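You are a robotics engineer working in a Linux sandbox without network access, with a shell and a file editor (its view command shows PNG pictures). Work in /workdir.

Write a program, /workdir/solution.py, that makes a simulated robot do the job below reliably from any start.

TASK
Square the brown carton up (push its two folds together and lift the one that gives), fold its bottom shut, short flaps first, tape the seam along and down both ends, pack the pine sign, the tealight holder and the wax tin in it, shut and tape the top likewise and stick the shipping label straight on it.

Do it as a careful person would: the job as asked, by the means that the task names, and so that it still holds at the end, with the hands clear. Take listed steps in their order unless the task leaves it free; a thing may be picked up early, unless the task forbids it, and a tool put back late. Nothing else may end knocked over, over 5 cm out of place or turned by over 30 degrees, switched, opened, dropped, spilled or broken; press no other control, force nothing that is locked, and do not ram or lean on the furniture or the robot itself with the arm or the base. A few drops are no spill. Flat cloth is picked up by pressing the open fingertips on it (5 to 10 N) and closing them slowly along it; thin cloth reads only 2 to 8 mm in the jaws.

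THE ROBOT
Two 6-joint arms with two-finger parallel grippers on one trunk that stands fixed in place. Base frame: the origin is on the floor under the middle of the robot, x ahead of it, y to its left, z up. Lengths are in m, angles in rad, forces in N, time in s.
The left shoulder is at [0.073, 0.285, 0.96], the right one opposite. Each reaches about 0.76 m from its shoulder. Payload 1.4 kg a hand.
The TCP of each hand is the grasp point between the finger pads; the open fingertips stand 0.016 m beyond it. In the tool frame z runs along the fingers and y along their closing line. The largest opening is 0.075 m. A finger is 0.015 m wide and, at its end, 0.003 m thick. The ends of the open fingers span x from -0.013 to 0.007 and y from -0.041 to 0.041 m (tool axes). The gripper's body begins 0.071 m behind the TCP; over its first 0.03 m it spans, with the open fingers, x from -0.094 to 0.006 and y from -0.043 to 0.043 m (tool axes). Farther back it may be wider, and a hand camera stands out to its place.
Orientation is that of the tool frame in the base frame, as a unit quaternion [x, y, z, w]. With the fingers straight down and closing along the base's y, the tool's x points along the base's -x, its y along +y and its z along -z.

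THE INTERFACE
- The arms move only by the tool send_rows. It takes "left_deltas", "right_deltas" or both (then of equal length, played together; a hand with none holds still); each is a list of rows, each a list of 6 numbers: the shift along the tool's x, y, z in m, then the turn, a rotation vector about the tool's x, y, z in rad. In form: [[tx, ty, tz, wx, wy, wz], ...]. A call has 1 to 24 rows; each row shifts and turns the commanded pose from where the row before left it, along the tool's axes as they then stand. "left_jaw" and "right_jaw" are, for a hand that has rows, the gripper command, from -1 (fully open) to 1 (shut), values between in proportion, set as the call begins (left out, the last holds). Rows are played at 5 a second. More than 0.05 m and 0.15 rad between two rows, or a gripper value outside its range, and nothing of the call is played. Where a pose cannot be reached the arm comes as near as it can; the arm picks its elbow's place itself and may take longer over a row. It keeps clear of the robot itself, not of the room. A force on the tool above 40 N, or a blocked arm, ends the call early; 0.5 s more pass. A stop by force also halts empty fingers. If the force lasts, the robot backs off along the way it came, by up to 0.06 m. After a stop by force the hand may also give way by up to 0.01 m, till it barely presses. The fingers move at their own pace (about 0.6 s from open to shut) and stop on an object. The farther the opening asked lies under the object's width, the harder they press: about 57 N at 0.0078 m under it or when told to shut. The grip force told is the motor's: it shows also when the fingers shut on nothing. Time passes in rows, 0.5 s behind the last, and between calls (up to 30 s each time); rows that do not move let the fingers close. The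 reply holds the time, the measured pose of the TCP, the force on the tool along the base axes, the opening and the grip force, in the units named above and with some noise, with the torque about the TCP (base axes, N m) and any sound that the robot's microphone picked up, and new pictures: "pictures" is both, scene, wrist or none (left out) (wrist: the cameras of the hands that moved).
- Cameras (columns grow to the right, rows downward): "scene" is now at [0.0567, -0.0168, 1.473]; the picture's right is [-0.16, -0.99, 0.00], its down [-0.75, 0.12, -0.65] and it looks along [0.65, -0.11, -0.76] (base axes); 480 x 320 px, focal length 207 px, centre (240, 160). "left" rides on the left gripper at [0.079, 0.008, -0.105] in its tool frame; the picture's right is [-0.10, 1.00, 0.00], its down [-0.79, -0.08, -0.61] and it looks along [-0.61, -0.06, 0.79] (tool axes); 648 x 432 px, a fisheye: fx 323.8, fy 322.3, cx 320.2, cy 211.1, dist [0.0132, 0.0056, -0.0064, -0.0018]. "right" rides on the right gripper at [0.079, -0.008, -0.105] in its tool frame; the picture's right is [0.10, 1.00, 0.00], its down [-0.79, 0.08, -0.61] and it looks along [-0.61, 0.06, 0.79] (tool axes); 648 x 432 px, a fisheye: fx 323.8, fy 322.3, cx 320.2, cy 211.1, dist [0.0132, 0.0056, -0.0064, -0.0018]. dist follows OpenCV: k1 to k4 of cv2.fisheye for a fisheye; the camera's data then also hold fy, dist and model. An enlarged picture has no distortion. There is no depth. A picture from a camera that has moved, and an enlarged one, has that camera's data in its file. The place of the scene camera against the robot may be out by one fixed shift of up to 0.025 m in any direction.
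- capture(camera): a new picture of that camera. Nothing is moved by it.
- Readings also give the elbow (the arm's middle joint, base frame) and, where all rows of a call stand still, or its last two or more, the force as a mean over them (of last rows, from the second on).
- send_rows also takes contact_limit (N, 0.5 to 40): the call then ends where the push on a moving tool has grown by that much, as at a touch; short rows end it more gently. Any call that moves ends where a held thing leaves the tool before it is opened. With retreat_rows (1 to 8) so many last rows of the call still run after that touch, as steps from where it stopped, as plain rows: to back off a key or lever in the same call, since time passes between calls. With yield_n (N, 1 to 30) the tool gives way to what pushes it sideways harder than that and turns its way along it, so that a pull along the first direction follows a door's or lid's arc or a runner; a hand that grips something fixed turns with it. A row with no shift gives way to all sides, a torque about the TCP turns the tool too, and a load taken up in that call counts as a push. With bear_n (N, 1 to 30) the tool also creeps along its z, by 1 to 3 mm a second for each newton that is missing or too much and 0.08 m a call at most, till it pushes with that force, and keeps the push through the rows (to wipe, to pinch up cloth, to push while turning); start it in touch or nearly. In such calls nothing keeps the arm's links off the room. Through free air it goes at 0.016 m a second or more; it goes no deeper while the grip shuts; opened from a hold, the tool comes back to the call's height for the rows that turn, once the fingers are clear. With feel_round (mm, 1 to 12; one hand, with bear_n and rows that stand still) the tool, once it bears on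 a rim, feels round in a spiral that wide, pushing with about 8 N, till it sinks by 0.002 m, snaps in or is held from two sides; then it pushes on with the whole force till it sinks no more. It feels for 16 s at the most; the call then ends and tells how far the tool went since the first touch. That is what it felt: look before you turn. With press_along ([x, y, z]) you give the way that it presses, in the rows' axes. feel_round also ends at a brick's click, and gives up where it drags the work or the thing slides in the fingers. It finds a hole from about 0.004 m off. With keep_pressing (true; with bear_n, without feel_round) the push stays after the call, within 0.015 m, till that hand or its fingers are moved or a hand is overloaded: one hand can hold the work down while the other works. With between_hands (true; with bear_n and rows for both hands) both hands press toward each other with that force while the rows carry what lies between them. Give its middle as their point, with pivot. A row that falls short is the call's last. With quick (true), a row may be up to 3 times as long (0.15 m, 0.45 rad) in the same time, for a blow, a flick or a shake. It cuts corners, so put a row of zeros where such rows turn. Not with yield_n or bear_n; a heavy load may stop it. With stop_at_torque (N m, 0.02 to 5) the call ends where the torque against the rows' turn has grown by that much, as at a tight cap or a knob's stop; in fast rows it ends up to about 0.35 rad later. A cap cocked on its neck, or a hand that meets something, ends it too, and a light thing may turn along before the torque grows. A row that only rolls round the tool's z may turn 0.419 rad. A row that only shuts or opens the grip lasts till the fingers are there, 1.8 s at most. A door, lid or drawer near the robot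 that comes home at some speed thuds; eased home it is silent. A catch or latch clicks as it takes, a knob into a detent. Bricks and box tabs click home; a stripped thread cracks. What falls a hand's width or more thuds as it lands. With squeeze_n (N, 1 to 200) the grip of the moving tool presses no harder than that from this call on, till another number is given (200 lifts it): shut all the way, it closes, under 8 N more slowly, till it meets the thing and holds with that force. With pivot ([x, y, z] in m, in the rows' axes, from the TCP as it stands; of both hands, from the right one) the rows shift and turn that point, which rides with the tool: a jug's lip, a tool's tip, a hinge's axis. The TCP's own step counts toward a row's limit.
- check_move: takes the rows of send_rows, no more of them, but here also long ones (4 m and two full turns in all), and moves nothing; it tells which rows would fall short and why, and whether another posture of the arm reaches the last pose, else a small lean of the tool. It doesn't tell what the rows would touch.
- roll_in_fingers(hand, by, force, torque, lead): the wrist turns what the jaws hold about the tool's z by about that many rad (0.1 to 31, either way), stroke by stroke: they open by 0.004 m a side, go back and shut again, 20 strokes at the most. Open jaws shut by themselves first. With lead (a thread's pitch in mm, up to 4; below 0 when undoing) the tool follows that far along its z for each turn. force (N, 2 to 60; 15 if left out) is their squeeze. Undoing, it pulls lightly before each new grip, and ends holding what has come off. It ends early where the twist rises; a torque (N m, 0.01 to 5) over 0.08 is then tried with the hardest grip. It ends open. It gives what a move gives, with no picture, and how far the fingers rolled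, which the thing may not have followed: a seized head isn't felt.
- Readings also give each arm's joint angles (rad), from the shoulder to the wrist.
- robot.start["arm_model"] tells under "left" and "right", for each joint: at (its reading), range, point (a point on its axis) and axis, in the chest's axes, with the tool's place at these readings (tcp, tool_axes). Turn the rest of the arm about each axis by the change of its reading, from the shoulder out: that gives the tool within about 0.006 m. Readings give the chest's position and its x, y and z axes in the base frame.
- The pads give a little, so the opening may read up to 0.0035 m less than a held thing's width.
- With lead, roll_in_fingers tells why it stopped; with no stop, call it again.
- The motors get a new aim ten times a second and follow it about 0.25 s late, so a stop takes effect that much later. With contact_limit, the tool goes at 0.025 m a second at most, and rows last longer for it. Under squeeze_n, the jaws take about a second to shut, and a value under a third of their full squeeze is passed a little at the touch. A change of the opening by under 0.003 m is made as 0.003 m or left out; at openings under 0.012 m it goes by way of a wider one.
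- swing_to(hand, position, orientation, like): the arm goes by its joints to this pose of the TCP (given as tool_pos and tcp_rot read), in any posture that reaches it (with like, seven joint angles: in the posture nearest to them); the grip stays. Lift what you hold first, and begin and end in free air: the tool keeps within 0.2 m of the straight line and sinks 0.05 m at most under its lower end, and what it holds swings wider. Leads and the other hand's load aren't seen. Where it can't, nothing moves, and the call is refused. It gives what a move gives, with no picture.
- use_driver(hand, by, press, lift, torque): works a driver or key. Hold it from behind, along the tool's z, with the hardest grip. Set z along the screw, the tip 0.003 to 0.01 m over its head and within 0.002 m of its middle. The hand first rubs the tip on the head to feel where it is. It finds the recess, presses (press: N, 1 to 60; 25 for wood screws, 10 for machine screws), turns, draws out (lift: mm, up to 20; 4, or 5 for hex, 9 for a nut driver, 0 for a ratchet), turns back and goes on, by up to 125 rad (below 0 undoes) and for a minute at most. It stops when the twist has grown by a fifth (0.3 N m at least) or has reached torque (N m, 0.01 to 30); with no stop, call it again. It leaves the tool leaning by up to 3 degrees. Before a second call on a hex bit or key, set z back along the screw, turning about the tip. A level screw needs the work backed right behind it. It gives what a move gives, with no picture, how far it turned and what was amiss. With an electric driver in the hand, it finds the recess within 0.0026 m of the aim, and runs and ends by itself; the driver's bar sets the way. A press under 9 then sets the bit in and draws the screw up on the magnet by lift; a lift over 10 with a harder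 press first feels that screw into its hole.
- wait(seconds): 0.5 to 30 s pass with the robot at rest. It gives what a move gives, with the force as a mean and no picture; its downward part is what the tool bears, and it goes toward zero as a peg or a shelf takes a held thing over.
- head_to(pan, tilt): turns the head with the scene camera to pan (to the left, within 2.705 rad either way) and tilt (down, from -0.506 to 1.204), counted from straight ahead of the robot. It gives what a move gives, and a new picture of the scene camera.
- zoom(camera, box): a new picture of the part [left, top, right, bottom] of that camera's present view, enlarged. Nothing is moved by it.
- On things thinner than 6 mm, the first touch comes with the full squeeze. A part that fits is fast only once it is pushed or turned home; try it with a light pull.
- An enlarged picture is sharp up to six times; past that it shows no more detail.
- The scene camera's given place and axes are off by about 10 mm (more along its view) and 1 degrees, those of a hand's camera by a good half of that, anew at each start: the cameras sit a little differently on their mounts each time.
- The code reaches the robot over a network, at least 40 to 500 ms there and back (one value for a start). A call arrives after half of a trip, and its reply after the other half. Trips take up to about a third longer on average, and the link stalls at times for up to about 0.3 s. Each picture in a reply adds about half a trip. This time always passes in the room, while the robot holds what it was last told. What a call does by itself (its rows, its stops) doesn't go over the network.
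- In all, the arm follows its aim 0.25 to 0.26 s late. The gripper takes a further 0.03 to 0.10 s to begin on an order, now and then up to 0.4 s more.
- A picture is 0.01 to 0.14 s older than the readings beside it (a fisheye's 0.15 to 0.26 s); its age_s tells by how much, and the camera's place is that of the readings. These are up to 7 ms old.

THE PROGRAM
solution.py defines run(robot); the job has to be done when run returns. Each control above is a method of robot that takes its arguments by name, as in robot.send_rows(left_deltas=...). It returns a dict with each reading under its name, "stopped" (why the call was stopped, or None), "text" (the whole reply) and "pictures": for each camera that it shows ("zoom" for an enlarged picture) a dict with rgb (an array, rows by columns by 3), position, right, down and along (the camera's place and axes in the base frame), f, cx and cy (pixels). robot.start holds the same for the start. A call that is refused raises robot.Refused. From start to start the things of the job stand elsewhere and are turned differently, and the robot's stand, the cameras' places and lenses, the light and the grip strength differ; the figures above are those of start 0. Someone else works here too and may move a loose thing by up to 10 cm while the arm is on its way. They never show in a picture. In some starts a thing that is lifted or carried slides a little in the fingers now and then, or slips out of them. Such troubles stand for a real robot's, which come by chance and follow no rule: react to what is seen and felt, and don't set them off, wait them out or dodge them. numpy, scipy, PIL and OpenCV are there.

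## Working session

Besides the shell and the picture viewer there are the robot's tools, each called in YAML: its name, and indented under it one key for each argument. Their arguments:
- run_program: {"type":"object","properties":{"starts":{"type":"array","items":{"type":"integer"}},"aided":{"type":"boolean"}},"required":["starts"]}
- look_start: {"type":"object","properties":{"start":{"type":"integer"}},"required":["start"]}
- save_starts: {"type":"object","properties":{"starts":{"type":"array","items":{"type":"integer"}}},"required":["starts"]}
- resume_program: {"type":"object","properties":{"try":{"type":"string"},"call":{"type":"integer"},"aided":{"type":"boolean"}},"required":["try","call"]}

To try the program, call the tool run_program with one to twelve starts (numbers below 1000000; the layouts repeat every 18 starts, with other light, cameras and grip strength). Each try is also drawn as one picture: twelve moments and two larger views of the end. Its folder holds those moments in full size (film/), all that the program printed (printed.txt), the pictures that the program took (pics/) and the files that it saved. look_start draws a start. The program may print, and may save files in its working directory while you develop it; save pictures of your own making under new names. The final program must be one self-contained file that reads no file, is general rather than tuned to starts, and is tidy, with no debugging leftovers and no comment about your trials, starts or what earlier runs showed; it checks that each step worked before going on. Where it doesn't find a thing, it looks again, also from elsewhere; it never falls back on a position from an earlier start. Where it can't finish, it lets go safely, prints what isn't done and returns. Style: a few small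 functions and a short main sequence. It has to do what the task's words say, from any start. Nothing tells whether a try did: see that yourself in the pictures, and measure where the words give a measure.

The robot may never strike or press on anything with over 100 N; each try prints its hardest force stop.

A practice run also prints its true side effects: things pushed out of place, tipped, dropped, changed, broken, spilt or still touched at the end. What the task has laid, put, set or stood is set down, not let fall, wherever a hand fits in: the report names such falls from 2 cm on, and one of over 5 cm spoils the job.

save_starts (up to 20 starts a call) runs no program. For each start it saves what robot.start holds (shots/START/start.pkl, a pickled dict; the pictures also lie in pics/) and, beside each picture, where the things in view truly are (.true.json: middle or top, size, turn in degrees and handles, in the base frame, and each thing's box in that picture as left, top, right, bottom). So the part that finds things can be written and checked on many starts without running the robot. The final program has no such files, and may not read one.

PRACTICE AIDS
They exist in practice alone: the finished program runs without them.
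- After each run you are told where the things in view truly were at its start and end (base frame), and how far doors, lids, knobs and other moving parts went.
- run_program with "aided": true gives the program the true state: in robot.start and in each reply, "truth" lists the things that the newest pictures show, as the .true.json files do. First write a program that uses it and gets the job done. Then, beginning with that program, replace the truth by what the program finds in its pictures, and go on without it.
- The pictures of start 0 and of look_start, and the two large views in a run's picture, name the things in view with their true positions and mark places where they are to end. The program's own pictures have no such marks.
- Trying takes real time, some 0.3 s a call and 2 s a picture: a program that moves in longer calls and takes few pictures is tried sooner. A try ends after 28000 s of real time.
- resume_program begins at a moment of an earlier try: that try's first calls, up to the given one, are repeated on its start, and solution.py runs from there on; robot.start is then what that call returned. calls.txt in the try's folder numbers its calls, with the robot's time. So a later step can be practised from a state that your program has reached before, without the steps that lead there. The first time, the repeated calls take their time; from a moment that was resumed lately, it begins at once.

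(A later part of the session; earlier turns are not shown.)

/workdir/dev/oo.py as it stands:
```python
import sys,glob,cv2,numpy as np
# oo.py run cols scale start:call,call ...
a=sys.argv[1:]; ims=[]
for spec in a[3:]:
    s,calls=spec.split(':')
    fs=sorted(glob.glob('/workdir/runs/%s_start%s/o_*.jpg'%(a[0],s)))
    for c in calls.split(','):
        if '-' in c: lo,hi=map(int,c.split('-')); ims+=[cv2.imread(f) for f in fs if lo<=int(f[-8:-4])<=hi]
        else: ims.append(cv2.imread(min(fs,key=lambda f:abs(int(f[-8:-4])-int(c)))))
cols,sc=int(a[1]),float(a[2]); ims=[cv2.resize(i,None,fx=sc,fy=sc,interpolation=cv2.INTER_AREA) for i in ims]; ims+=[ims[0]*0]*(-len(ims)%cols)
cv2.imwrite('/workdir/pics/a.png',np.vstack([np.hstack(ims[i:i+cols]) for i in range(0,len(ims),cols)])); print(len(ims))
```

View /workdir/pics/a.png

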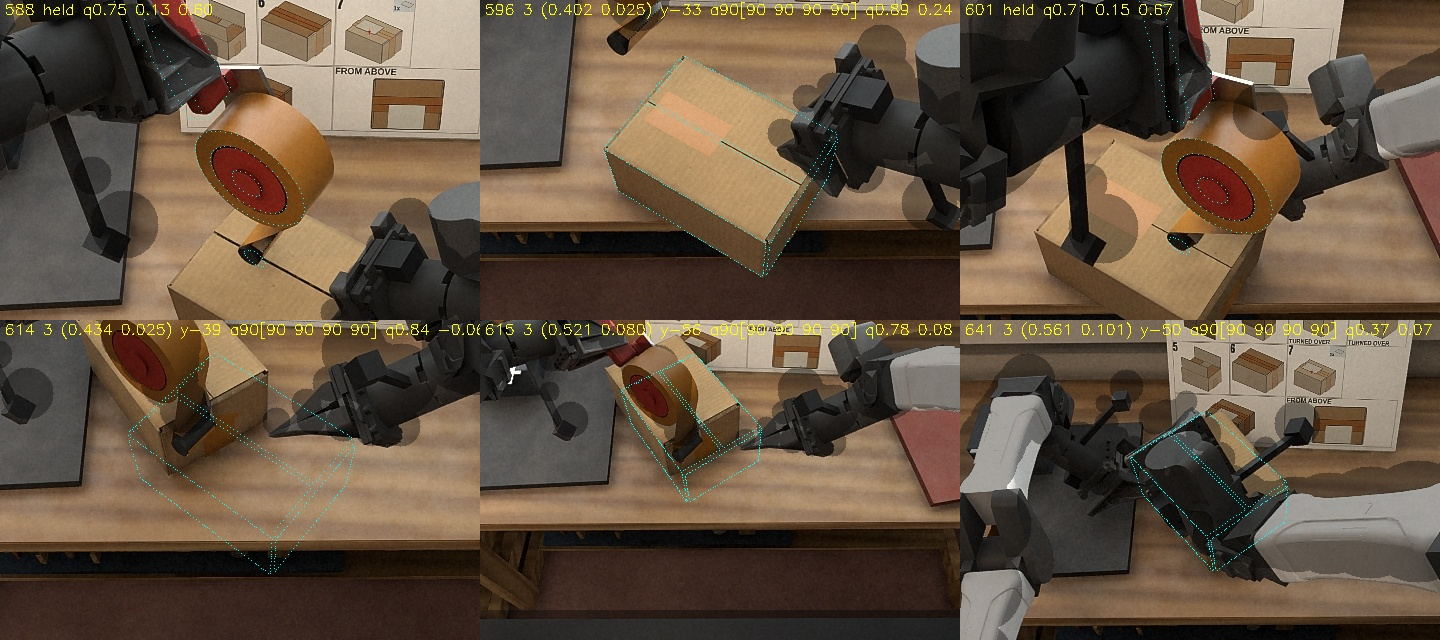

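```bash
cd /workdir && awk '$1>=540 && $1<=597 && $3=="right"' runs/217_start312/defl.txt | cut -c1-120; grep "#59[3-9]\|#55[3-9]" runs/217_start312/log.txt | cut -c1-250; grep swing runs/217_start312/calls.txt; for f in runs/21[17]_*/defl.txt runs/20[04]_*/defl.txt; do awk -v f=$f '$4>70 && $2=="travel" {n++; if(!a)a=$1" "$3} END{if(n>1)print f,n,a}' $f; done
```

```text
541 shut_long_flaps right 62 0.19 8.0 11.3 [-0.    0.05  0.05  0.09 -0.03 -0.  ]
542 shut_long_flaps right 100 0.33 13.0 15.9 [-0.    0.09  0.06  0.18 -0.04 -0.01]
543 shut_long_flaps right 104 0.34 13.5 15.6 [-0.01  0.08  0.06  0.19 -0.03 -0.02]
555 let_go right 89 0.30 0.0 5.7 [ 0.01  0.08  0.02  0.2  -0.02 -0.01]
557 withdraw right 96 0.37 0.0 7.4 [-0.    0.09 -0.01  0.3  -0.02 -0.05]
559 travel right 74 0.36 0.0 6.9 [ 0.05 -0.07 -0.2   0.22 -0.36  0.06]
569 travel right 82 0.31 0.0 7.1 [ 0.01  0.13 -0.02  0.2  -0.06 -0.04]
571 reach right 104 0.35 0.0 4.7 [-0.01  0.11  0.03  0.22 -0.03 -0.04]
572 reach right 84 0.31 0.0 7.4 [ 0.01  0.05  0.03  0.24 -0.04 -0.03]
573 reach right 84 0.31 0.0 6.2 [ 0.01  0.05  0.02  0.24 -0.04 -0.03]
574 shut_long_flaps right 124 0.42 8.0 6.2 [ 0.    0.08  0.07  0.27 -0.06 -0.03]
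575 shut_long_flaps right 155 0.51 13.0 10.1 [-0.    0.08  0.11  0.32 -0.07 -0.03]
576 shut_long_flaps right 159 0.53 13.5 9.7 [-0.    0.08  0.11  0.34 -0.07 -0.03]
594 withdraw right 92 0.37 0.0 6.8 [-0.    0.03  0.    0.35 -0.03 -0.05]
597 travel right 101 0.33 0.0 9.6 [-0.03  0.17 -0.    0.23 -0.12 -0.11]
#553 T seal>travel>play>play: the arm was stopped: stopped in row 1 (left hand): the held thing left the tool; the commanded pose is now the
1081 #554 > let_go
     #555 REACH left [0.446 0.535 0.94 ] [ 0.8  0.9  0.7  1.6 -0.3 -1.1] [-0.09]
     #593 heard: snap
1145 #595 BOX 3 (0.402 0.025) y-33 a90[88 93 90 90] TRUE 3 (0.401 0.023) y-33 a90[90 90 92 98]
1145 #596 BOX 3 (0.402 0.025) y-33 a90[90 90 90 90] TRUE 3 (0.401 0.023) y-33 a90[90 90 92 98]
1 0.8 s swing_to
2 1.7 s swing_to
558 1087.8 s swing_to
runs/217_start312/defl.txt 7 559 right
runs/200_start129/defl.txt 2 540 right
runs/204_start136/defl.txt 2 34 left
```

```bash
cd /workdir && python3 dev/oo.py 217 3 1 310:490-502 && grep -n "GOODS\b" src/c_things.py | head; grep -n "def good_shape" -A26 src/*.py; grep -n "^def fit\b\|^def fit(" -A14 src/d_*.py; grep -n "def search" -A26 src/d_eyes.py;  grep -n "def quality" -A22 src/d_eyes.py
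```

```text
12
114:GOODS = {'pine sign': (0.14, 0.05, 0.019), 'tealight holder': (0.052, 0.052, 0.04), 'wax tin': (0.056, 0.056, 0.028)}
src/d_find.py:35:def good_shape(name, foot):
src/d_find.py-36-    def shape(x):
src/d_find.py-37-        block = standing(x, GOODS[name], foot)
src/d_find.py-38-        top = block.middle + block.half[2] * UP
src/d_find.py-39-        if name == 'wax tin':
src/d_find.py-40-            rim, height = ring(top, block.axes, 0.028, 16), 2 * block.half[2] * UP
src/d_find.py-41-            wall = np.concatenate([ring(top, block.axes, 0.027, 16), np.tile(-height, (16, 1, 1))], 1)
src/d_find.py-42-            return np.vstack([wall, square(top, block.axes, 0.039)]), np.vstack([rim, rim - [height, ZERO]])
src/d_find.py-43-        return solid(box_faces(block), ring(top, block.axes, 0.0204) if name == 'tealight holder' else NOTHING)
src/d_find.py-44-    return shape
src/d_find.py-45-
src/d_find.py-46-
src/d_find.py-47-def gun_shape(gun):
src/d_find.py-48-    def top(point, z):
src/d_find.py-49-        return gun.roller + gun.axes @ (point + z * UP)
src/d_find.py-50-
src/d_find.py-51-    handle = box_faces(Block(top(np.array([-0.231, 0.033, 0]), 0), gun.axes, np.array([0.064, 0.01, 0.018])))
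src/d_find.py-52-    rings = [ring(top(point, z), gun.axes, radius)
src/d_find.py-53-             for point, z, radius in ((ROLL, 0.026, 0.053), (ROLL, 0.026, 0.0375), (ROLL, 0.029, 0.0145), (ZERO, 0.0275, ROLLER))]
src/d_find.py-54-    return np.vstack([handle, square(top(ROLL, 0.026), gun.axes, 0.04)]), np.vstack([sides(handle), *rings])
src/d_find.py-55-
src/d_find.py-56-
src/d_find.py-57-def lying_gun(x):
src/d_find.py-58-    """The gun on its board, by (x, y, yaw) of its roll."""
src/d_find.py-59-    return Gun(np.array([x[0], x[1], BOARD + 0.029]) - yawed(x[2]) @ ROLL, yawed(x[2]))
src/d_find.py-60-
src/d_find.py-61-
src/d_find.py:97:def fit(view, shape, colour, guess, reach, swing):
src/d_find.py-98-    """(x, y, yaw) of a thing of a known shape and colour."""
src/d_find.py-99-    paint = view.paint(colour)
src/d_find.py-100-    x = view.search(shape, np.array(guess, float), paint, reach, swing, max(0.004, reach / 8))[0]
src/d_find.py-101-    x = view.search(shape, x, paint, max(0.006, reach / 8), min(swing, 4), 0.003, 2)[0]
src/d_find.py-102-    return view.refine(shape, x, [0.01, 0.01, 3])
src/d_find.py-103-
src/d_find.py-104-
src/d_find.py-105-def fit_carton(view, box, reach=0.024, swing=10, stiff=False):
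src/d_find.py-106-    """The carton near a guess; a stiff one keeps its skew and its flaps."""
src/d_find.py-107-    shape, paint = carton_shape(box), view.paint('card')
src/d_find.py-108-
src/d_find.py-109-    def varied(x, index, values):
src/d_find.py-110-        return [np.concatenate([x[:index], [value], x[index + 1:]]) for value in values]
src/d_find.py-111-
162:    def search(self, shape, x, paint, reach, swing, step=0.008, swing_step=5):
163-        """The best of the shape's placings x = (x, y, yaw, ...) on a grid, and its score."""
164-        shifts, yaws = np.arange(-(reach // step), reach // step + 1) * step, np.arange(-(swing // swing_step), swing // swing_step + 1) * swing_step
165-        moves = np.array(list(itertools.product(shifts, shifts, yaws)))
166-        scores = self.match(Sketch(shape(x), self.eye, 0.012), paint, 5, on_table(x), moves)
167-        return np.concatenate([x[:3] + moves[scores.argmax()], x[3:]]), scores.max()
168-
169-    def sightings(self, shape, reach, pitch=0.006):
170-        """Look across the shape's edges for the picture's; gives a function for how far a shape's edges miss those."""
171-        sketch = Sketch(shape, self.eye, pitch)
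172-        pixels, way, layer = self.directed(sketch.points, sketch.ways)
173-        across, offsets = unit(way + 1e-9) @ [[0, 1], [-1, 0]], np.arange(-reach, reach + 0.1, 0.25)
174-        found = self.sample(self.edges[1], pixels[:, None] + offsets[:, None] * across[:, None], layer[:, None])
175-        nearest = (found * np.exp(-0.7 * (offsets / reach) ** 2)).argmax(1)
176-        seen = pixels + offsets[nearest, None] * across
177-        weight = np.clip(found[np.arange(len(found)), nearest], 0, 0.4) * (norm(way) * norm(sketch.points - self.eye) > 0.0005 * self.focal)
178-        return lambda shape: 2 * weight * ((self.project(sketch.edges(shape)[0]) - seen) * across).sum(1)
179-
180-    def refine(self, shape, x, spread, reaches=(6, 3, 2)):
181-        """Fit the numbers x of a shape to the picture's edges; spread tells how far each may be off."""
182-        guess, spread = np.array(x, float), np.array(spread, float)
183-        x = np.zeros(len(guess))
184-        for reach in reaches:
185-            miss = self.sightings(shape(guess + x * spread), reach)
186-            x = adjust(lambda x: miss(shape(guess + x * spread)), x)
187-        return guess + x * spread
188-
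189:    def quality(self, shape, colour):
190-        """How much of a shape is in view, how clear its edges are there, and how much of it has its colour."""
191-        sketch = Sketch(shape, self.eye)
192-        pixels, _, layer = self.directed(sketch.points, sketch.ways)
193-        shown, spots = self.sample(self.open, pixels), self.project(sketch.spots)
194-        areas = sketch.areas * self.sample(self.open, spots)
195-        return (shown.mean(), self.sample(self.edges[1], pixels, layer).sum() / (shown.sum() + 1),
196-                self.sample(self.colour(colour), spots) @ areas / (areas.sum() + 1e-9))
197-
198-    def merit(self, shape, colour):
199-        shown, edges, coloured = self.quality(shape, colour)
200-        return min(shown, 0.4) * edges * (0.2 + coloured)
201-
202-    def peak(self, colour, z, size, near, within):
203-        """Where, at height z, a patch of that size shows most of a colour."""
204-        xs, ys = (near[k] + np.arange(-within[k], within[k], 0.004) for k in (0, 1))
205-        grid = np.stack(np.broadcast_arrays(xs[:, None], ys, z), -1)
206-        amount = self.sample(self.colour(colour) * self.open, self.project(grid))
207-        return grid.reshape(-1, 3)[cv2.GaussianBlur(amount, (0, 0), size / 0.012, borderType=cv2.BORDER_CONSTANT).argmax()]
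208-
209-
210-def burnt(picture):
211-    """Whether coloured things are overexposed in a picture."""
```

```bash
cd /workdir && python3 dev/oo.py 217 3 1 310:492,495,498,500,501,502
```

```text
6
```

View /workdir/pics/a.png

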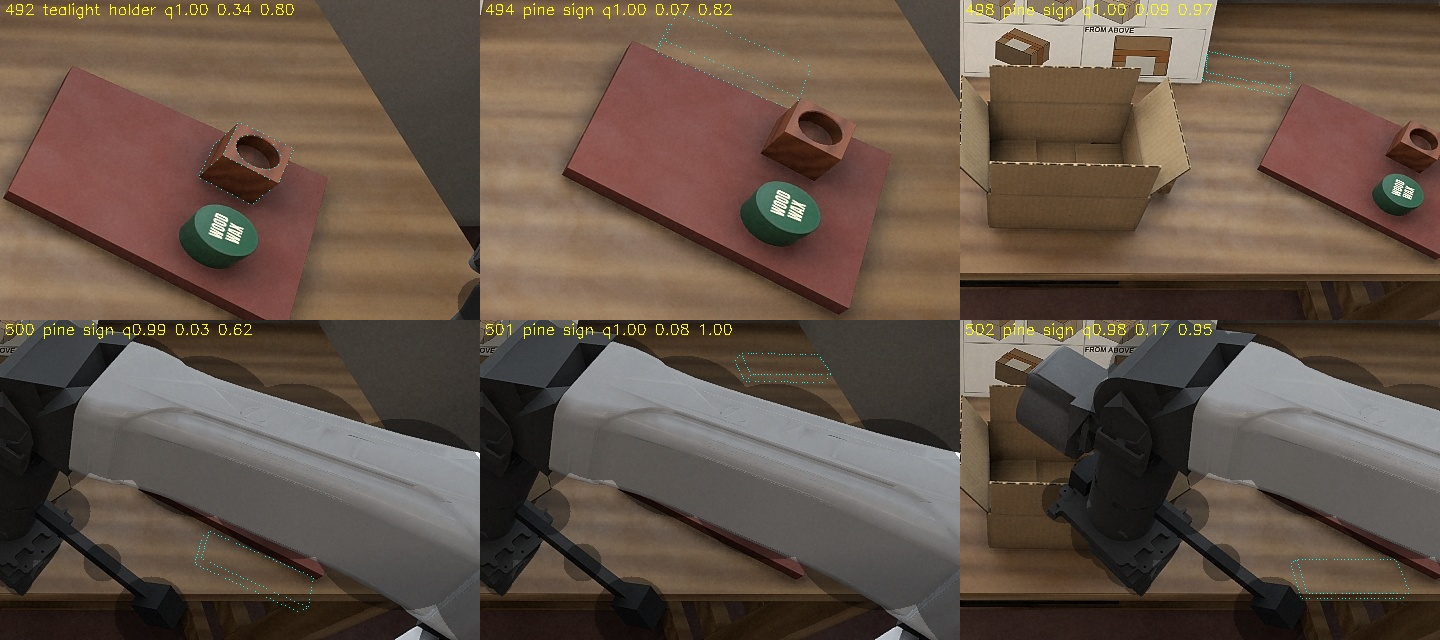

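```bash
cd /workdir; wc -l src/*.py; cat src/b_arms.py
```

```text
   104 src/a_geometry.py
   345 src/b_arms.py
   116 src/c_things.py
   237 src/d_eyes.py
   174 src/d_find.py
    80 src/d_gauge.py
   202 src/d_head.py
   163 src/e_square.py
   197 src/f_turn.py
   170 src/g_flaps.py
   169 src/h_tape.py
   131 src/i_pack.py
   123 src/j_label.py
    71 src/y_flow.py
    18 src/z_main.py
  2300 total
# ---------------------------------------------------------------- the arms

LOW = np.array([-2.5, -1.536, 0.3, -1.536, -1.536, -2.059])
HIGH = np.array([2.5, 2.059, 3.054, 1.536, 1.536, 2.059])
EASY_LOW = np.where(np.arange(6) == 2, 0.8, LOW)  # a straighter elbow makes the joints' friction read as a large force
DRAG = np.array([0.005, 0.016, 0.019, 0.02, 0.018, 0.013])
STIFFNESS = np.array([80.0, 80, 80, 10, 10, 10])
PLATE = Block(np.array([-0.04, 0, 0.875]), np.eye(3), np.array([0.2, 0.42, 0.022]))
PALM = [(x, y, -0.085, 0.016) for x in (-0.08, -0.044, -0.008) for y in (-0.035, 0, 0.035)]
PALM += [(0.085, 0, -0.112, 0.022), (0.04, 0, -0.12, 0.01), (-0.044, 0, -0.11, 0.03), (-0.044, 0, -0.166, 0.03)]
FINGER = np.array([(-0.044, 0.034, -0.068, 0.014), (-0.032, 0.021, -0.046, 0.014), (-0.018, 0.008, -0.022, 0.011)])
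BODY_BALLS = 11 + len(PALM) + 2 * len(FINGER) + 2


# How far each arm's six joints and its shoulder are from what the robot takes them to be; see Eyes.gauge_arms.
AS_TOLD = np.zeros(9)
FAULTS = dict.fromkeys(SIDE, AS_TOLD)


def shoulder(hand, fault):
    return fault[6:] + [0.06, 0.3 * SIDE[hand], 0.96]


def chain(hand, q, fault=None):
    """The tool's place and axes, and points along the arm, for the motors' angles q."""
    fault = FAULTS[hand] if fault is None else fault
    yaw, lift, elbow, pitch, side, roll = np.moveaxis(q + fault[:6], -1, 0)[..., None]
    out = np.cos(yaw) * AHEAD + np.sin(yaw) * LEFT

    def ray(angle):
        return np.cos(angle) * out + np.sin(angle) * UP

    fore = np.pi / 2 - lift - elbow
    points = [shoulder(hand, fault) + 0.02 * out]
    for length, angle in ((0.264, fore + elbow), (0.06, fore + np.pi / 2), (0.245, fore), (0.074, fore - pitch)):
        points.append(points[-1] + length * ray(angle))
    z = np.cos(side) * ray(fore - pitch) + np.sin(side) * np.cross(UP, out)
    under = ray(fore - pitch - np.pi / 2)
    x = np.cos(roll) * under + np.sin(roll) * np.cross(z, under)
    return points[-1] + 0.044 * x + 0.1662 * z, np.stack([x, np.cross(z, x), z], -1), points


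def solve(hand, tcp, axes, fault=None):
    """The motors' angles for a pose, and by how much the tightest joint keeps within its range."""
    fault = FAULTS[hand] if fault is None else fault
    x, z = axes[..., 0], axes[..., 2]
    w = tcp - 0.1662 * z - 0.044 * x - shoulder(hand, fault)
    out = unit(w * [1, 1, 0])
    side = np.arcsin(np.clip((z * np.cross(UP, out)).sum(-1), -1, 1))
    dip = np.arctan2(-z[..., 2], (z * out).sum(-1))
    r, h = norm(w[..., :2]) - 0.02 - 0.074 * np.cos(dip), w[..., 2] + 0.074 * np.sin(dip)
    a, b, d = 0.264, np.hypot(0.245, 0.06), np.hypot(r, h)
    upper = np.arctan2(h, r) + np.arccos(np.clip((a * a + d * d - b * b) / (2 * a * d), -1, 1))
    fore = np.arctan2(h - a * np.sin(upper), r - a * np.cos(upper)) - np.arctan2(0.06, 0.245)
    under = -np.sin(dip)[..., None] * out - np.cos(dip)[..., None] * UP
    roll = np.arctan2((x * np.cross(z, under)).sum(-1), (x * under).sum(-1))
    q = np.stack([np.arctan2(w[..., 1], w[..., 0]), np.pi / 2 - upper, upper - fore, dip + fore, side, roll], -1) - fault[:6]
    return q, np.minimum(np.minimum(q - LOW, HIGH - q).min(-1), 10 * (a + b - d))


def joints(hand, poses):
    return solve(hand, np.array([p.tcp for p in poses]), np.array([p.axes for p in poses]))


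def jacobian(hand, q, at):
    tcp, axes, _ = chain(hand, q + 1e-4 * np.eye(7, 6))
    points = tcp + axes @ at
    return (points[:6] - points[6]) / 1e-4


def sag(hand, q):
    """How far the joints hang below their motors, by their play and under the arm's weight."""
    tcp, axes, (root, elbow, bend, wrist, knuckle) = chain(hand, q + 1e-4 * np.eye(7, 6))
    energy = (7.4 * (root + elbow) + 4.9 * (bend + wrist) + 3.9 * (wrist + knuckle) + 7.8 * (tcp + axes @ [-0.035, 0, -0.105])) @ UP
    torque = (energy[6] - energy[:6]) / 1e-4
    return 0.06 * torque / STIFFNESS + 0.004 * np.tanh(torque / 0.1)


def balls(hand, q, opening=0.0, held=(), fault=None):
    """Balls (x, y, z, radius) that fill the arm, the hand and what it holds, all but the fingertips."""
    tcp, axes, (root, elbow, bend, wrist, knuckle) = chain(hand, q, fault)
    fingers = [(FINGER + [0, opening / 2, 0, 0]) * [1, k, 1, 1] for k in (-1, 1)]
    tool = np.vstack([PALM, *fingers, np.reshape(held, (-1, 4))])
    links = [(root, elbow, k, 0.042) for k in (0.4, 0.7, 1)] + [(bend, wrist, k / 6, 0.037) for k in range(7)]
    links += [(wrist, knuckle, 0.6, 0.042)]
    middles = np.concatenate([np.stack([a + k * (b - a) for a, b, k, _ in links], -2),
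                              tcp[..., None, :] + tool[:, :3] @ np.swapaxes(axes, -1, -2)], -2)
    radii = np.broadcast_to([link[3] for link in links] + list(tool[:, 3]), middles.shape[:-1])
    return np.concatenate([middles, radii[..., None]], -1)


def apart(a, b):
    a, b = a[..., :, None, :], b[..., None, :, :]
    return (norm(a[..., :3] - b[..., :3]) - a[..., 3] - b[..., 3]).min((-1, -2))


class Arm:
    """One soft arm. It is led ahead of its joints' friction and bent by the force that is wanted."""

    def __init__(self, name, q):
        self.name = name
        self.opening = 0.075
        self.take()
        self.restart(q)

    def pose(self, q):
        return chain(self.name, q + sag(self.name, q))[:2]

    def restart(self, q, sure=False):
        tcp, axes = self.pose(q)
        self.command, self.aim, self.sure = chain(self.name, q, AS_TOLD)[:2], Pose(tcp + axes @ TIP, axes), sure
        self.lead, self.bias = np.zeros(6), ZERO

    def take(self, held=(), weight=0.0, weight_at=ZERO, origin=None):
        """Note the load, as balls in the tool's axes, and the pose in which it was taken."""
        self.held, self.weight, self.weight_at, self.origin = held, weight, weight_at, origin

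    def balls(self, q):
        tips = [(-0.003, k * self.opening / 2, 0.008, 0.01) for k in (-1, 1)]
        return balls(self.name, q, self.opening, [*tips, *self.held])

    def row(self, aim):
        """Step the command toward aim, and give that step as a row."""
        before, q = joints(self.name, [self.aim, aim])[0]
        self.aim, self.lead = aim, np.clip(self.lead + 8 * (q - before), -DRAG, DRAG)
        torque = jacobian(self.name, q, aim.at) @ aim.force + self.weight * jacobian(self.name, q, self.weight_at) @ UP
        q = solve(self.name, aim.tcp + self.bias, aim.axes)[0] - sag(self.name, q) + self.lead + torque / STIFFNESS
        tcp, axes, _ = chain(self.name, np.clip(q, LOW + 0.02, HIGH - 0.02), AS_TOLD)
        p, R = self.command
        shift, spin = R.T @ (tcp - p), Rot.from_matrix(R.T @ axes).as_rotvec()
        k = 1 / max(1, norm(shift) / 0.049, norm(spin) / 0.148)
        self.command = p + k * R @ shift, R @ Rot.from_rotvec(k * spin).as_matrix()
        return [float(k * v) for v in (*shift, *spin)]


def of_hand(value, hand):
    return value.get(hand) if isinstance(value, dict) else value


def between(a, b, k):
    start = a.tcp + a.axes @ b.at
    spin = Rot.from_matrix(a.axes.T @ b.axes).as_rotvec()
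    return Pose(start + k * (b.point - start), a.axes @ Rot.from_rotvec(k * spin).as_matrix(),
                a.force + k * (b.force - a.force), b.at)


def row_count(a, b, step):
    shift = norm(a.tcp + a.axes @ b.at - b.point) / step
    spin = Rot.from_matrix(a.axes.T @ b.axes).magnitude() / min(0.13, 0.06 + 3 * step)
    return int(np.ceil(max(1, shift, spin, norm(b.force - a.force) / 2.5) - 1e-6))


class Arms:
    """Both arms, the newest readings, and the things that the arms have to keep clear of."""

    def __init__(self, robot):
        self.robot, self.reply, self.things, self.heard = robot, robot.start, {}, set()
        self.arm = {hand: Arm(hand, self.angles(hand)) for hand in SIDE}
        self.chance = np.random.default_rng(0)

    def angles(self, hand):
        return solve(hand, np.array(self.reply[hand + '_tool_pos']), Rot.from_quat(self.reply[hand + '_tcp_rot']).as_matrix(), AS_TOLD)[0]

    def reading(self, hand):
        return self.arm[hand].pose(self.angles(hand))

    def aim(self, hand):
        return self.arm[hand].aim

    def where(self, hand, at=None):
        tcp, axes = self.reading(hand)
        return tcp + axes @ (self.aim(hand).at if at is None else at)

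    def lag(self, hand):
        return self.aim(hand).point - self.where(hand)

    def held_up(self, hand):
        return (self.where(hand, ZERO) - self.aim(hand).tcp)[2]

    def span(self):
        return norm(self.where('left') - self.where('right'))

    def gap(self, hand):
        return self.reply[hand + '_finger_gap']

    def body(self, hand):
        return self.arm[hand].balls(self.angles(hand))

    def move(self, step=0.03, rest=0, opening=None, **ways):
        """Lead each named hand through its pose or list of poses; two hands keep in step."""
        ways, aims = {h: [self.aim(h)] + ([w] if isinstance(w, Pose) else list(w)) for h, w in ways.items()}, []
        for i in range(1, min(map(len, ways.values()))):
            count = max(row_count(w[i - 1], w[i], step) for w in ways.values())
            aims += [{hand: between(w[i - 1], w[i], (k + 1) / count) for hand, w in ways.items()} for k in range(count)]
        aims += aims[-1:] * rest
        jaws = {hand: of_hand(opening, hand) for hand in ways if of_hand(opening, hand) is not None}
        for hand, width in jaws.items():
            self.arm[hand].opening = width
        while aims:
            aims = aims[self.play(aims[:24], jaws):]

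    def play(self, aims, jaws):
        """Send one row for each of the aims, and tell how many were played. That open fingers lose touch is no trouble."""
        arms = [self.arm[hand] for hand in aims[0]]
        self.reply = self.robot.send_rows(**{arm.name + '_deltas': [arm.row(aim[arm.name]) for aim in aims] for arm in arms},
                                          **{hand + '_jaw': 1 - width / 0.0375 for hand, width in jaws.items()})
        self.heard.update(re.findall(r'\w+', ' '.join(re.findall(r'^heard.*', self.reply['text'], re.M))))
        short = re.findall(r'(\w+) hand out of reach.*?: row ([\d, ]+).*?short by ([\d.]+)', self.reply['text'])
        if not self.reply['stopped'] and all(len(rows.split()) * float(by) < 0.015 for _, rows, by in short):
            for hand, _, _ in short:
                self.arm[hand].sure = False
            return len(aims)
        lost = re.search(r'row (\d+) \((\w+) hand\): the held thing left', self.reply['stopped'] or '')
        if lost and lost[2] in SIDE and self.arm[lost[2]].opening > 0:
            for arm in arms:
                arm.command, arm.aim = chain(arm.name, self.angles(arm.name), AS_TOLD)[:2], aims[:int(lost[1])][-1][arm.name]
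            return int(lost[1])
        for arm in arms:
            arm.restart(self.angles(arm.name))
        raise Trouble('the arm was stopped: ' + (self.reply['stopped'] or 'out of reach'))

    def grip(self, **openings):
        self.move(rest=4, opening=openings, **{hand: self.aim(hand) for hand in openings})

    def trim(self, hand, *directions):
        """Make up for what the hand lags behind its aim, in all directions or in the given ones."""
        lag, arm = self.lag(hand), self.arm[hand]
        arm.bias = np.clip(arm.bias + 0.8 * (sum(d * (d @ lag) for d in directions) if directions else lag), -0.03, 0.03)

    def reach(self, step=0.012, **poses):
        """Move hands through free air to their poses, and make up for what they fall short."""
        self.move(step=step, rest=1, **poses)
        for _ in range(2):
            if max(norm(self.lag(hand)) for hand in poses) < 0.005:
                return
            for hand in poses:
                self.trim(hand)
            self.move(rest=2, **poses)

    def clearance(self, body, ignore=()):
        middles, radii = body[..., :3], body[..., 3]
        gaps = [thing.gap(middles) for name, thing in self.things.items() if name not in ignore]
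        gaps = np.min([middles[..., 2] - TABLE, PLATE.gap(middles), *gaps], 0) - radii
        return np.minimum(gaps.min(-1), apart(body[..., :2, :], body[..., 11:, :]))

    def room(self, ignore=(), opening=0.0, **ways):
        """How much room (m) the arms have in the tightest of these poses; a joint near its end counts as tight."""
        rooms, bodies = [], []
        for hand, poses in ways.items():
            q, margin = joints(hand, poses)
            width = of_hand(opening, hand)
            bodies.append(balls(hand, q, width, self.arm[hand].held))
            believed = balls(hand, q, width, fault=AS_TOLD)
            rooms += [margin.min() / 6, self.clearance(bodies[-1], ignore).min(), (PLATE.gap(believed[..., :3]) - believed[..., 3]).min()]
        return min(rooms + [apart(*bodies).min() + 0.01] if len(bodies) == 2 else rooms)

    def route(self, hand, goal, other, ignore):
        """Joint angles along a smooth way to goal that keeps clear of the things and of the other arm's way."""
        arm, t = self.arm[hand], np.linspace(0, 1, len(other))[:, None]
        a, b = np.clip(joints(hand, [arm.aim, goal])[0], LOW, HIGH)
        low = np.min([a, b, EASY_LOW], 0)

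        def way(bends):
            return np.clip(a + t * (b - a) + 3 * t * (1 - t) * ((1 - t) * bends[:, :1] + t * bends[:, 1:]), low, HIGH)

        def shortfall(bends):
            body = arm.balls(way(bends))
            gaps = np.minimum(self.clearance(body, ignore), apart(body[..., 5::2, :], other[..., 5::2, :]) - 0.015)
            need = np.minimum(gaps[0, 0] + 0.12 * t.T, gaps[0, -1] + 0.12 * (1 - t.T))
            return np.maximum(np.minimum(need, 0.03) - gaps, 0).max(1)

        raised = np.array([joints(hand, [pose.back(0.02).moved(by * UP) for pose in (arm.aim, goal)])[0] for by in (0.05, 0.12)])
        tries = np.concatenate([np.zeros((1, 2, 6)), raised - [(2 * a + b) / 3, (a + 2 * b) / 3]])
        for spread in (0.35, 0.35, 0.25, 0.25, 0.15, 0.15, 0.1, 0.1):
            best = tries[None, np.argmin(100 * shortfall(tries) + 0.2 * norm(tries).sum(1))]
            if shortfall(best)[0] < 0.002:
                break
            tries = np.concatenate([best, best + spread * self.chance.normal(size=(100, 2, 6))])
        return way(best)[0]

    def travel(self, opening=None, ignore=(), **goals):
        """Bring hands through free air to their goals, and settle them there."""
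        for hand in goals:
            self.arm[hand].opening = max(self.arm[hand].opening, of_hand(opening, hand) or 0)
            if not self.arm[hand].sure:
                self.resume(hand)
        bodies, ways = {hand: np.repeat(self.body(hand)[None], 17, 0) for hand in SIDE}, {}
        for hand, goal in goals.items():
            ways[hand] = self.route(hand, goal, bodies[OTHER[hand]], ignore)
            bodies[hand] = self.arm[hand].balls(ways[hand])
            self.arm[hand].bias = ZERO
        stride = max(np.abs(np.diff(q, axis=0)).max() for q in ways.values())
        every = max(k for k in (1, 2, 4) if k == 1 or k * stride < 0.12)
        for hand, q in ways.items():
            tcp, axes, _ = chain(hand, q[every:-1:every])
            ways[hand] = [Pose(p, R, ZERO, ZERO) for p, R in zip(tcp, axes)] + [goals[hand]]
        self.move(step=0.045, rest=1, opening=opening, **ways)
        for hand in goals:
            self.trim(hand)

    def resume(self, hand):
        """Tell the arm its pose anew, as the command is not known after a stop."""
        q = np.clip(self.angles(hand), LOW + 0.02, HIGH - 0.02)
        tcp, axes, _ = chain(hand, q, AS_TOLD)
        with contextlib.suppress(self.robot.Refused):
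            self.reply = self.robot.swing_to(hand=hand, position=tcp.tolist(), orientation=Rot.from_matrix(axes).as_quat().tolist())
            self.arm[hand].restart(q, sure=True)

    def withdraw(self, *hands, by=0.04):
        """Ease off, and draw the fingers back and up out of the work."""
        aims = {hand: self.aim(hand).pushing(ZERO) for hand in hands}
        self.move(step=0.015, **{hand: [aim, aim.back(by).moved(0.4 * by * UP)] for hand, aim in aims.items()})

    def set_down(self, hand, pose, opening, above=0.045):
        """Lower the load at a pose till it is borne, and let it go."""
        self.travel(**{hand: pose.moved(above * UP)})
        for height in (0.022, 0.011, 0.002, -0.007):
            self.move(step=0.006, rest=1, **{hand: pose.moved(height * UP)})  # DEV log(self, 'down %.0f held up %.0f F%s' % (1000 * height, 1000 * self.held_up(hand), fmt(self.reply[hand + '_force'])))
            if self.held_up(hand) > 0.006:
                break
        pose = pose.moved((height + self.held_up(hand) - 0.002) * UP)
        self.arm[hand].take()
        self.move(**{hand: pose})
        self.grip(**{hand: opening})
        self.move(step=0.02, **{hand: pose.back(0.08)})

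    def park(self, *hands, aside=0.5):
        """Take hands up and aside, out of the head's view."""
        self.travel(**{h: Pose(np.array([0.22, aside * SIDE[h], 0.975]), down(np.interp(aside, [0.1, 0.5], [-45, 50]) * SIDE[h])) for h in hands or SIDE})


def down(yaw=0.0):
    """Fingers straight down, the hand's camera on the side that is nearest at yaw 0."""
    return yawed(yaw) @ np.diag([-1.0, 1, -1])


def in_step(*moments):
    return {hand: [moment[hand] for moment in moments] for hand in moments[0]}


def best(score, *choices):
    """The combination of choices that scores highest; of equals, the first."""
    return max(itertools.product(*choices), key=lambda c: score(*c))
```

```bash
cd /workdir; cat src/y_flow.py src/z_main.py; cat src/i_pack.py
```

```text
# ---------------------------------------------------------------- the job


def look_round(arms, eyes):
    arms.park()
    eyes.survey()
    eyes.gauge_arms()
    eyes.take_stock()
    eyes.site = choose_site(arms, eyes.box)
    eyes.gun_places = dict(home=eyes.lying_gun, stand=gun_stand(arms, eyes.lying_gun))
    for name in GOODS:
        eyes.good(name)


STEPS = [('finding the things', look_round),
         ('laying the tape gun aside', move_gun, 'stand'),
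         ('squaring the carton up', square_up),
         ('standing it bottom up', turn_to, BOTTOM_UP),
         ('easing the short bottom flaps', ease_bottom),
         ('folding the short bottom flaps', fold_short_flaps),
         ('shutting and taping the bottom', seal),
         ('turning the carton upright', turn_to, UPRIGHT),
         ('opening it wide', open_up),
         *((f'packing the {name}', pack, name) for name in GOODS),
         ('folding the short top flaps', fold_short_flaps),
         ('shutting and taping the top', seal),
         ('putting the tape gun back', move_gun, 'home'),
         ('laying the label on', put_label),
         ('rubbing the label on', rub_label)]
TRIES = 4


def let_go(arms, eyes):
    """Ease off, put back what is carried and take both hands out of the way."""
    for hand, arm in arms.arm.items():
        arm.bias = ZERO
        if arm.origin is not None and arms.gap(hand) < 0.01:
            arm.take()
    arms.things['carton'] = eyes.box.block()._replace(half=eyes.box.block().half + 0.02)
    pinching = {hand: 0.03 for hand, arm in arms.arm.items() if arm.origin is None and arm.opening < 0.0005 < arms.gap(hand)}
    with contextlib.suppress(Trouble):
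        arms.move(rest=3, opening=pinching, **{hand: Pose(arms.where(hand, TIP), arms.reading(hand)[1]) for hand in SIDE})
    for hand, arm in arms.arm.items():
        for _ in range(4):
            with contextlib.suppress(Trouble):
                arms.withdraw(hand)
            if arms.things['carton'].gap(arms.where(hand)) > 0.02:
                break
        if arm.origin is not None:
            arms.move(step=0.015, **{hand: arms.aim(hand).moved(0.06 * UP)})
            arms.set_down(hand, arm.origin, 0.075)
    arms.park()


def attempt(arms, eyes, title, step, *what):
    """Do a step; after trouble, let go, look at everything anew and try it again. Tells whether it is done."""
    for count in range(TRIES):
        eyes.retries = count
        try:
            if count:
                let_go(arms, eyes)
            if count and step is not look_round:
                eyes.take_stock()
            step(arms, eyes, *what)
            eyes.or_else = []
            return True
        except Exception as trouble:
            print(f'Trouble {title}: {trouble}')  # DEV troubled(arms, eyes, title, trouble)
    return False


def give_up(arms, eyes):
    """Let go of everything, and put the tape gun back if that can be done."""
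    for step, *what in ((let_go,), (move_gun, 'home'))[:2 if eyes.gun_places else 1]:
            step(arms, eyes, *what)


def run(robot):
    arms = Arms(robot)
    eyes = Eyes(robot, arms)
    for index, step in enumerate(STEPS):
        if not attempt(arms, eyes, *step):
            give_up(arms, eyes)
            print('Not done: ' + '; '.join(title for title, *_ in STEPS[index:]) + '.')
            return
    print('The carton is packed, taped and labelled.')
# ---------------------------------------------------------------- packing

# How a thing may be gripped (height, offsets, turns), and where it is put (how far from the middle, the hand's lean, on what level).
Stowage = namedtuple('Stowage', 'grip offs spins across tilt level')
STOWAGE = {'pine sign': Stowage(0.005, (0, -0.02, 0.02), (0, 180), 0.032, 16, 0.008),
           'tealight holder': Stowage(0.022, (0,), (0, 90, 180, 270), -0.028, -9, 0.013),
           'wax tin': Stowage(0.009, (0,), range(0, 360, 15), 0.032, 14, 0.027)}
FINGER_BACKS = np.array([(x, k * y, z) for k in (-1, 1) for *xs, y, z in ((-0.013, 0.007, 0.041, 0.016), (-0.022, 0.007, 0.05, -0.015)) for x in xs])


def packing_place(arms, eyes):
    """As near to the right shoulder as the goods' board allows."""
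    def at(y):
        return Carton(on_table([eyes.site[0], y]), 0, UPRIGHT)

    return at(*best(lambda y: min(board_gaps(arms, at(y))[1], 0.03) - 0.2 * abs(y + 0.08), np.arange(-0.08, 0.04, 0.01))).foot


def to_neighbours(arms, name, points):
    return min([1] + [arms.things[other].gap(points).min() for other in GOODS if other in arms.things and other != name])


def grasp_room(arms, pose):
    q = joints('right', [pose])[0][0]
    return min(0.01, (q - EASY_LOW)[2] / 20 + 0.01, arms.room([*GOODS, 'red board'], 0.075, right=[pose, pose.back(0.06)]))


def best_grasp(arms, name, good):
    """A grasp by its sides, from above, where its neighbours leave room for the fingers."""
    def grasp(off, spin, ahead, aside):
        axes = good.axes @ yawed(spin) @ turn(LEFT, -ahead) @ turn(AHEAD, aside) @ down()
        return Pose(good.middle + good.axes @ [off, 0, plan.grip + 0.015 * sin(abs(aside)) - good.half[2]], axes)

    def merit(off, spin, ahead, aside):
        pose = grasp(off, spin, ahead, aside)
        beside = min(0.012, to_neighbours(arms, name, pose.tcp + FINGER_BACKS @ pose.axes.T))
        return grasp_room(arms, pose) + beside / 2 - 0.1 * abs(off) - 0.0002 * abs(ahead) - 0.0001 * abs(aside)

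    plan = STOWAGE[name]
    return grasp(*best(merit, plan.offs, plan.spins, (0, -7, 7), (0, -7, 7)))


def draw_near(arms, eyes, name):
    """Drag a thing that an upright hand cannot reach to a better place, with the fingertips on its top."""
    def fingers(good, height, force=0.0):
        axes = yawed(yaw_of(good.middle - root)) @ turn(LEFT, -np.interp(norm((good.middle - root)[:2]), [0.45, 0.62], [10, 42])) @ down()
        return Pose(good.middle + (good.half[2] + height) * UP, axes, -force * UP)

    def moved(x, y):
        return good._replace(middle=good.middle + [x, y, 0])

    def merit(*by):
        to = moved(*by)
        outline = np.vstack([to.corners(), to.middle + np.outer([-1, 0, 1], to.half[0] * to.axes[:, 0]) / 2])
        clear = min(0.025, to_neighbours(arms, name, outline), arms.things['carton'].gap(to.middle) - 0.06)
        return clear - max(0.48, norm((to.middle - root)[:2])) - 3 * max(0, board.gap(on_table(to.middle)) + 0.02) - 0.2 * norm(by)

    root, board = shoulder('right', AS_TOLD), arms.things['red board']
    good = approach(arms, lambda: eyes.good(name), lambda good: dict(right=fingers(good, 0.04)), opening=0)
    goal = moved(*best(merit, *2 * [np.arange(-0.08, 0.081, 0.01)]))
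    arms.move(step=0.008, rest=1, right=[fingers(good, 0), fingers(good, -0.006, 4)])
    arms.move(step=0.008, rest=1, right=fingers(goal, -0.006, 4))
    arms.move(step=0.012, right=[fingers(goal, 0), fingers(goal, 0.05)])
    arms.things[name] = goal


def pick_good(arms, eyes, name):
    """Lift one of the goods; gives its width between the fingers."""
    length, width, height = GOODS[name]
    for other in list(GOODS)[list(GOODS).index(name) + 1:]:
        eyes.good(other)
    for _ in range(2):
        if grasp_room(arms, best_grasp(arms, name, eyes.good(name))) < 0.003:
            draw_near(arms, eyes, name)
    good = approach(arms, lambda: eyes.good(name), lambda good: dict(right=best_grasp(arms, name, good).back(0.06)), opening=0.075)
    pose = best_grasp(arms, name, good)
    expect(grasp_room(arms, pose) > -0.004, f'the {name} is out of reach')
    for above in (0.043, 0.03):
        arms.move(step=0.01, rest=1, right=pose.back(above))
        arms.trim('right', AHEAD, LEFT)
    arms.move(step=0.007, rest=1, right=pose)
    expect(arms.lag('right')[2] > -0.009, f'the fingers have come down on the {name}')
    arms.grip(right=0)
    held = min((width, height), key=lambda size: abs(arms.gap('right') - size))
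    expect(abs(arms.gap('right') - held) < 0.007, f'the {name} is not between the fingers')
    line = good.middle + np.outer([-0.5, 0, 0.5], (length - width) * good.axes[:, 0])
    arms.arm['right'].take([(*((point - pose.tcp) @ pose.axes), 0.03) for point in line], 0.6, ZERO, pose)
    arms.things.pop(name)
    arms.move(step=0.015, right=pose.back(0.05))
    return held


def stow_good(arms, eyes, name, width):
    """Lower it through the carton's middle, where alone the hand has room, and lean the hand to set it down at one side."""
    def inside(box, k, height, aside=0):
        lowest = plan.level + plan.grip + 0.026 * sin(abs(k * plan.tilt))
        axes = box.axes @ turn(AHEAD, aside) @ turn(LEFT, -k * plan.tilt) @ down(90)
        return Pose(box.foot + k * plan.across * box.across + (lowest + height) * UP, axes)

    def above_carton(box):
        return inside(box, 0, 0.205 - plan.level, *best(lambda aside: min(0.15, joints('right', [inside(box, 0, 0.2, aside)])[1][0]), (0, 4, 8, 12)))

    plan = STOWAGE[name]
    box = approach(arms, eyes.carton_place, lambda box: dict(right=above_carton(box)))
    arms.move(step=0.012, rest=1, right=inside(box, 0, 0.125 - plan.level))
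    arms.trim('right', AHEAD, LEFT)
    arms.move(step=0.01, rest=1, right=[inside(box, 0.2, 0.07 - plan.level), inside(box, 1, 0.012)])
    arms.trim('right')
    arms.move(step=0.005, rest=2, right=inside(box, 1, -0.004))  # DEV log(arms, 'set %s' % fmt(1000 * arms.lag('right')))
    expect(arms.lag('right')[2] > -0.025 and abs(arms.gap('right') - width) < 0.007, f'the {name} does not get to the bottom')
    arms.arm['right'].take()
    arms.grip(right=width + 0.009)
    arms.move(step=0.012, right=[inside(box, 1, 0).back(0.035), inside(box, 0.2, 0.09 - plan.level), inside(box, 0, 0.125 - plan.level), above_carton(box)])


def open_up(arms, eyes):
    """Bring the carton near the goods and splay its short flaps, to make room for the hand."""
    ease_short_flaps(arms, eyes, packing_place(arms, eyes), (-70, -25))
    arms.park()


def pack(arms, eyes, name):
    width = pick_good(arms, eyes, name)
    try:
        stow_good(arms, eyes, name, width)
    except Trouble:
        if arms.gap('right') > 0.01 or eyes.box.block().gap(on_table(arms.where('right')) + 0.1 * UP) > -0.045:
            raise
        print(f'The {name} has slipped out into the carton.')
        let_go(arms, eyes)
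    arms.park('right')  # DEV overlay(eyes.look(eyes.box.middle, 0.12), 'in'); print([(n[:4], fmt(1000 * (t['centre'] - eyes.box.foot)), t['tilt']) for n, t in eyes.th().items() if n in GOODS])
```

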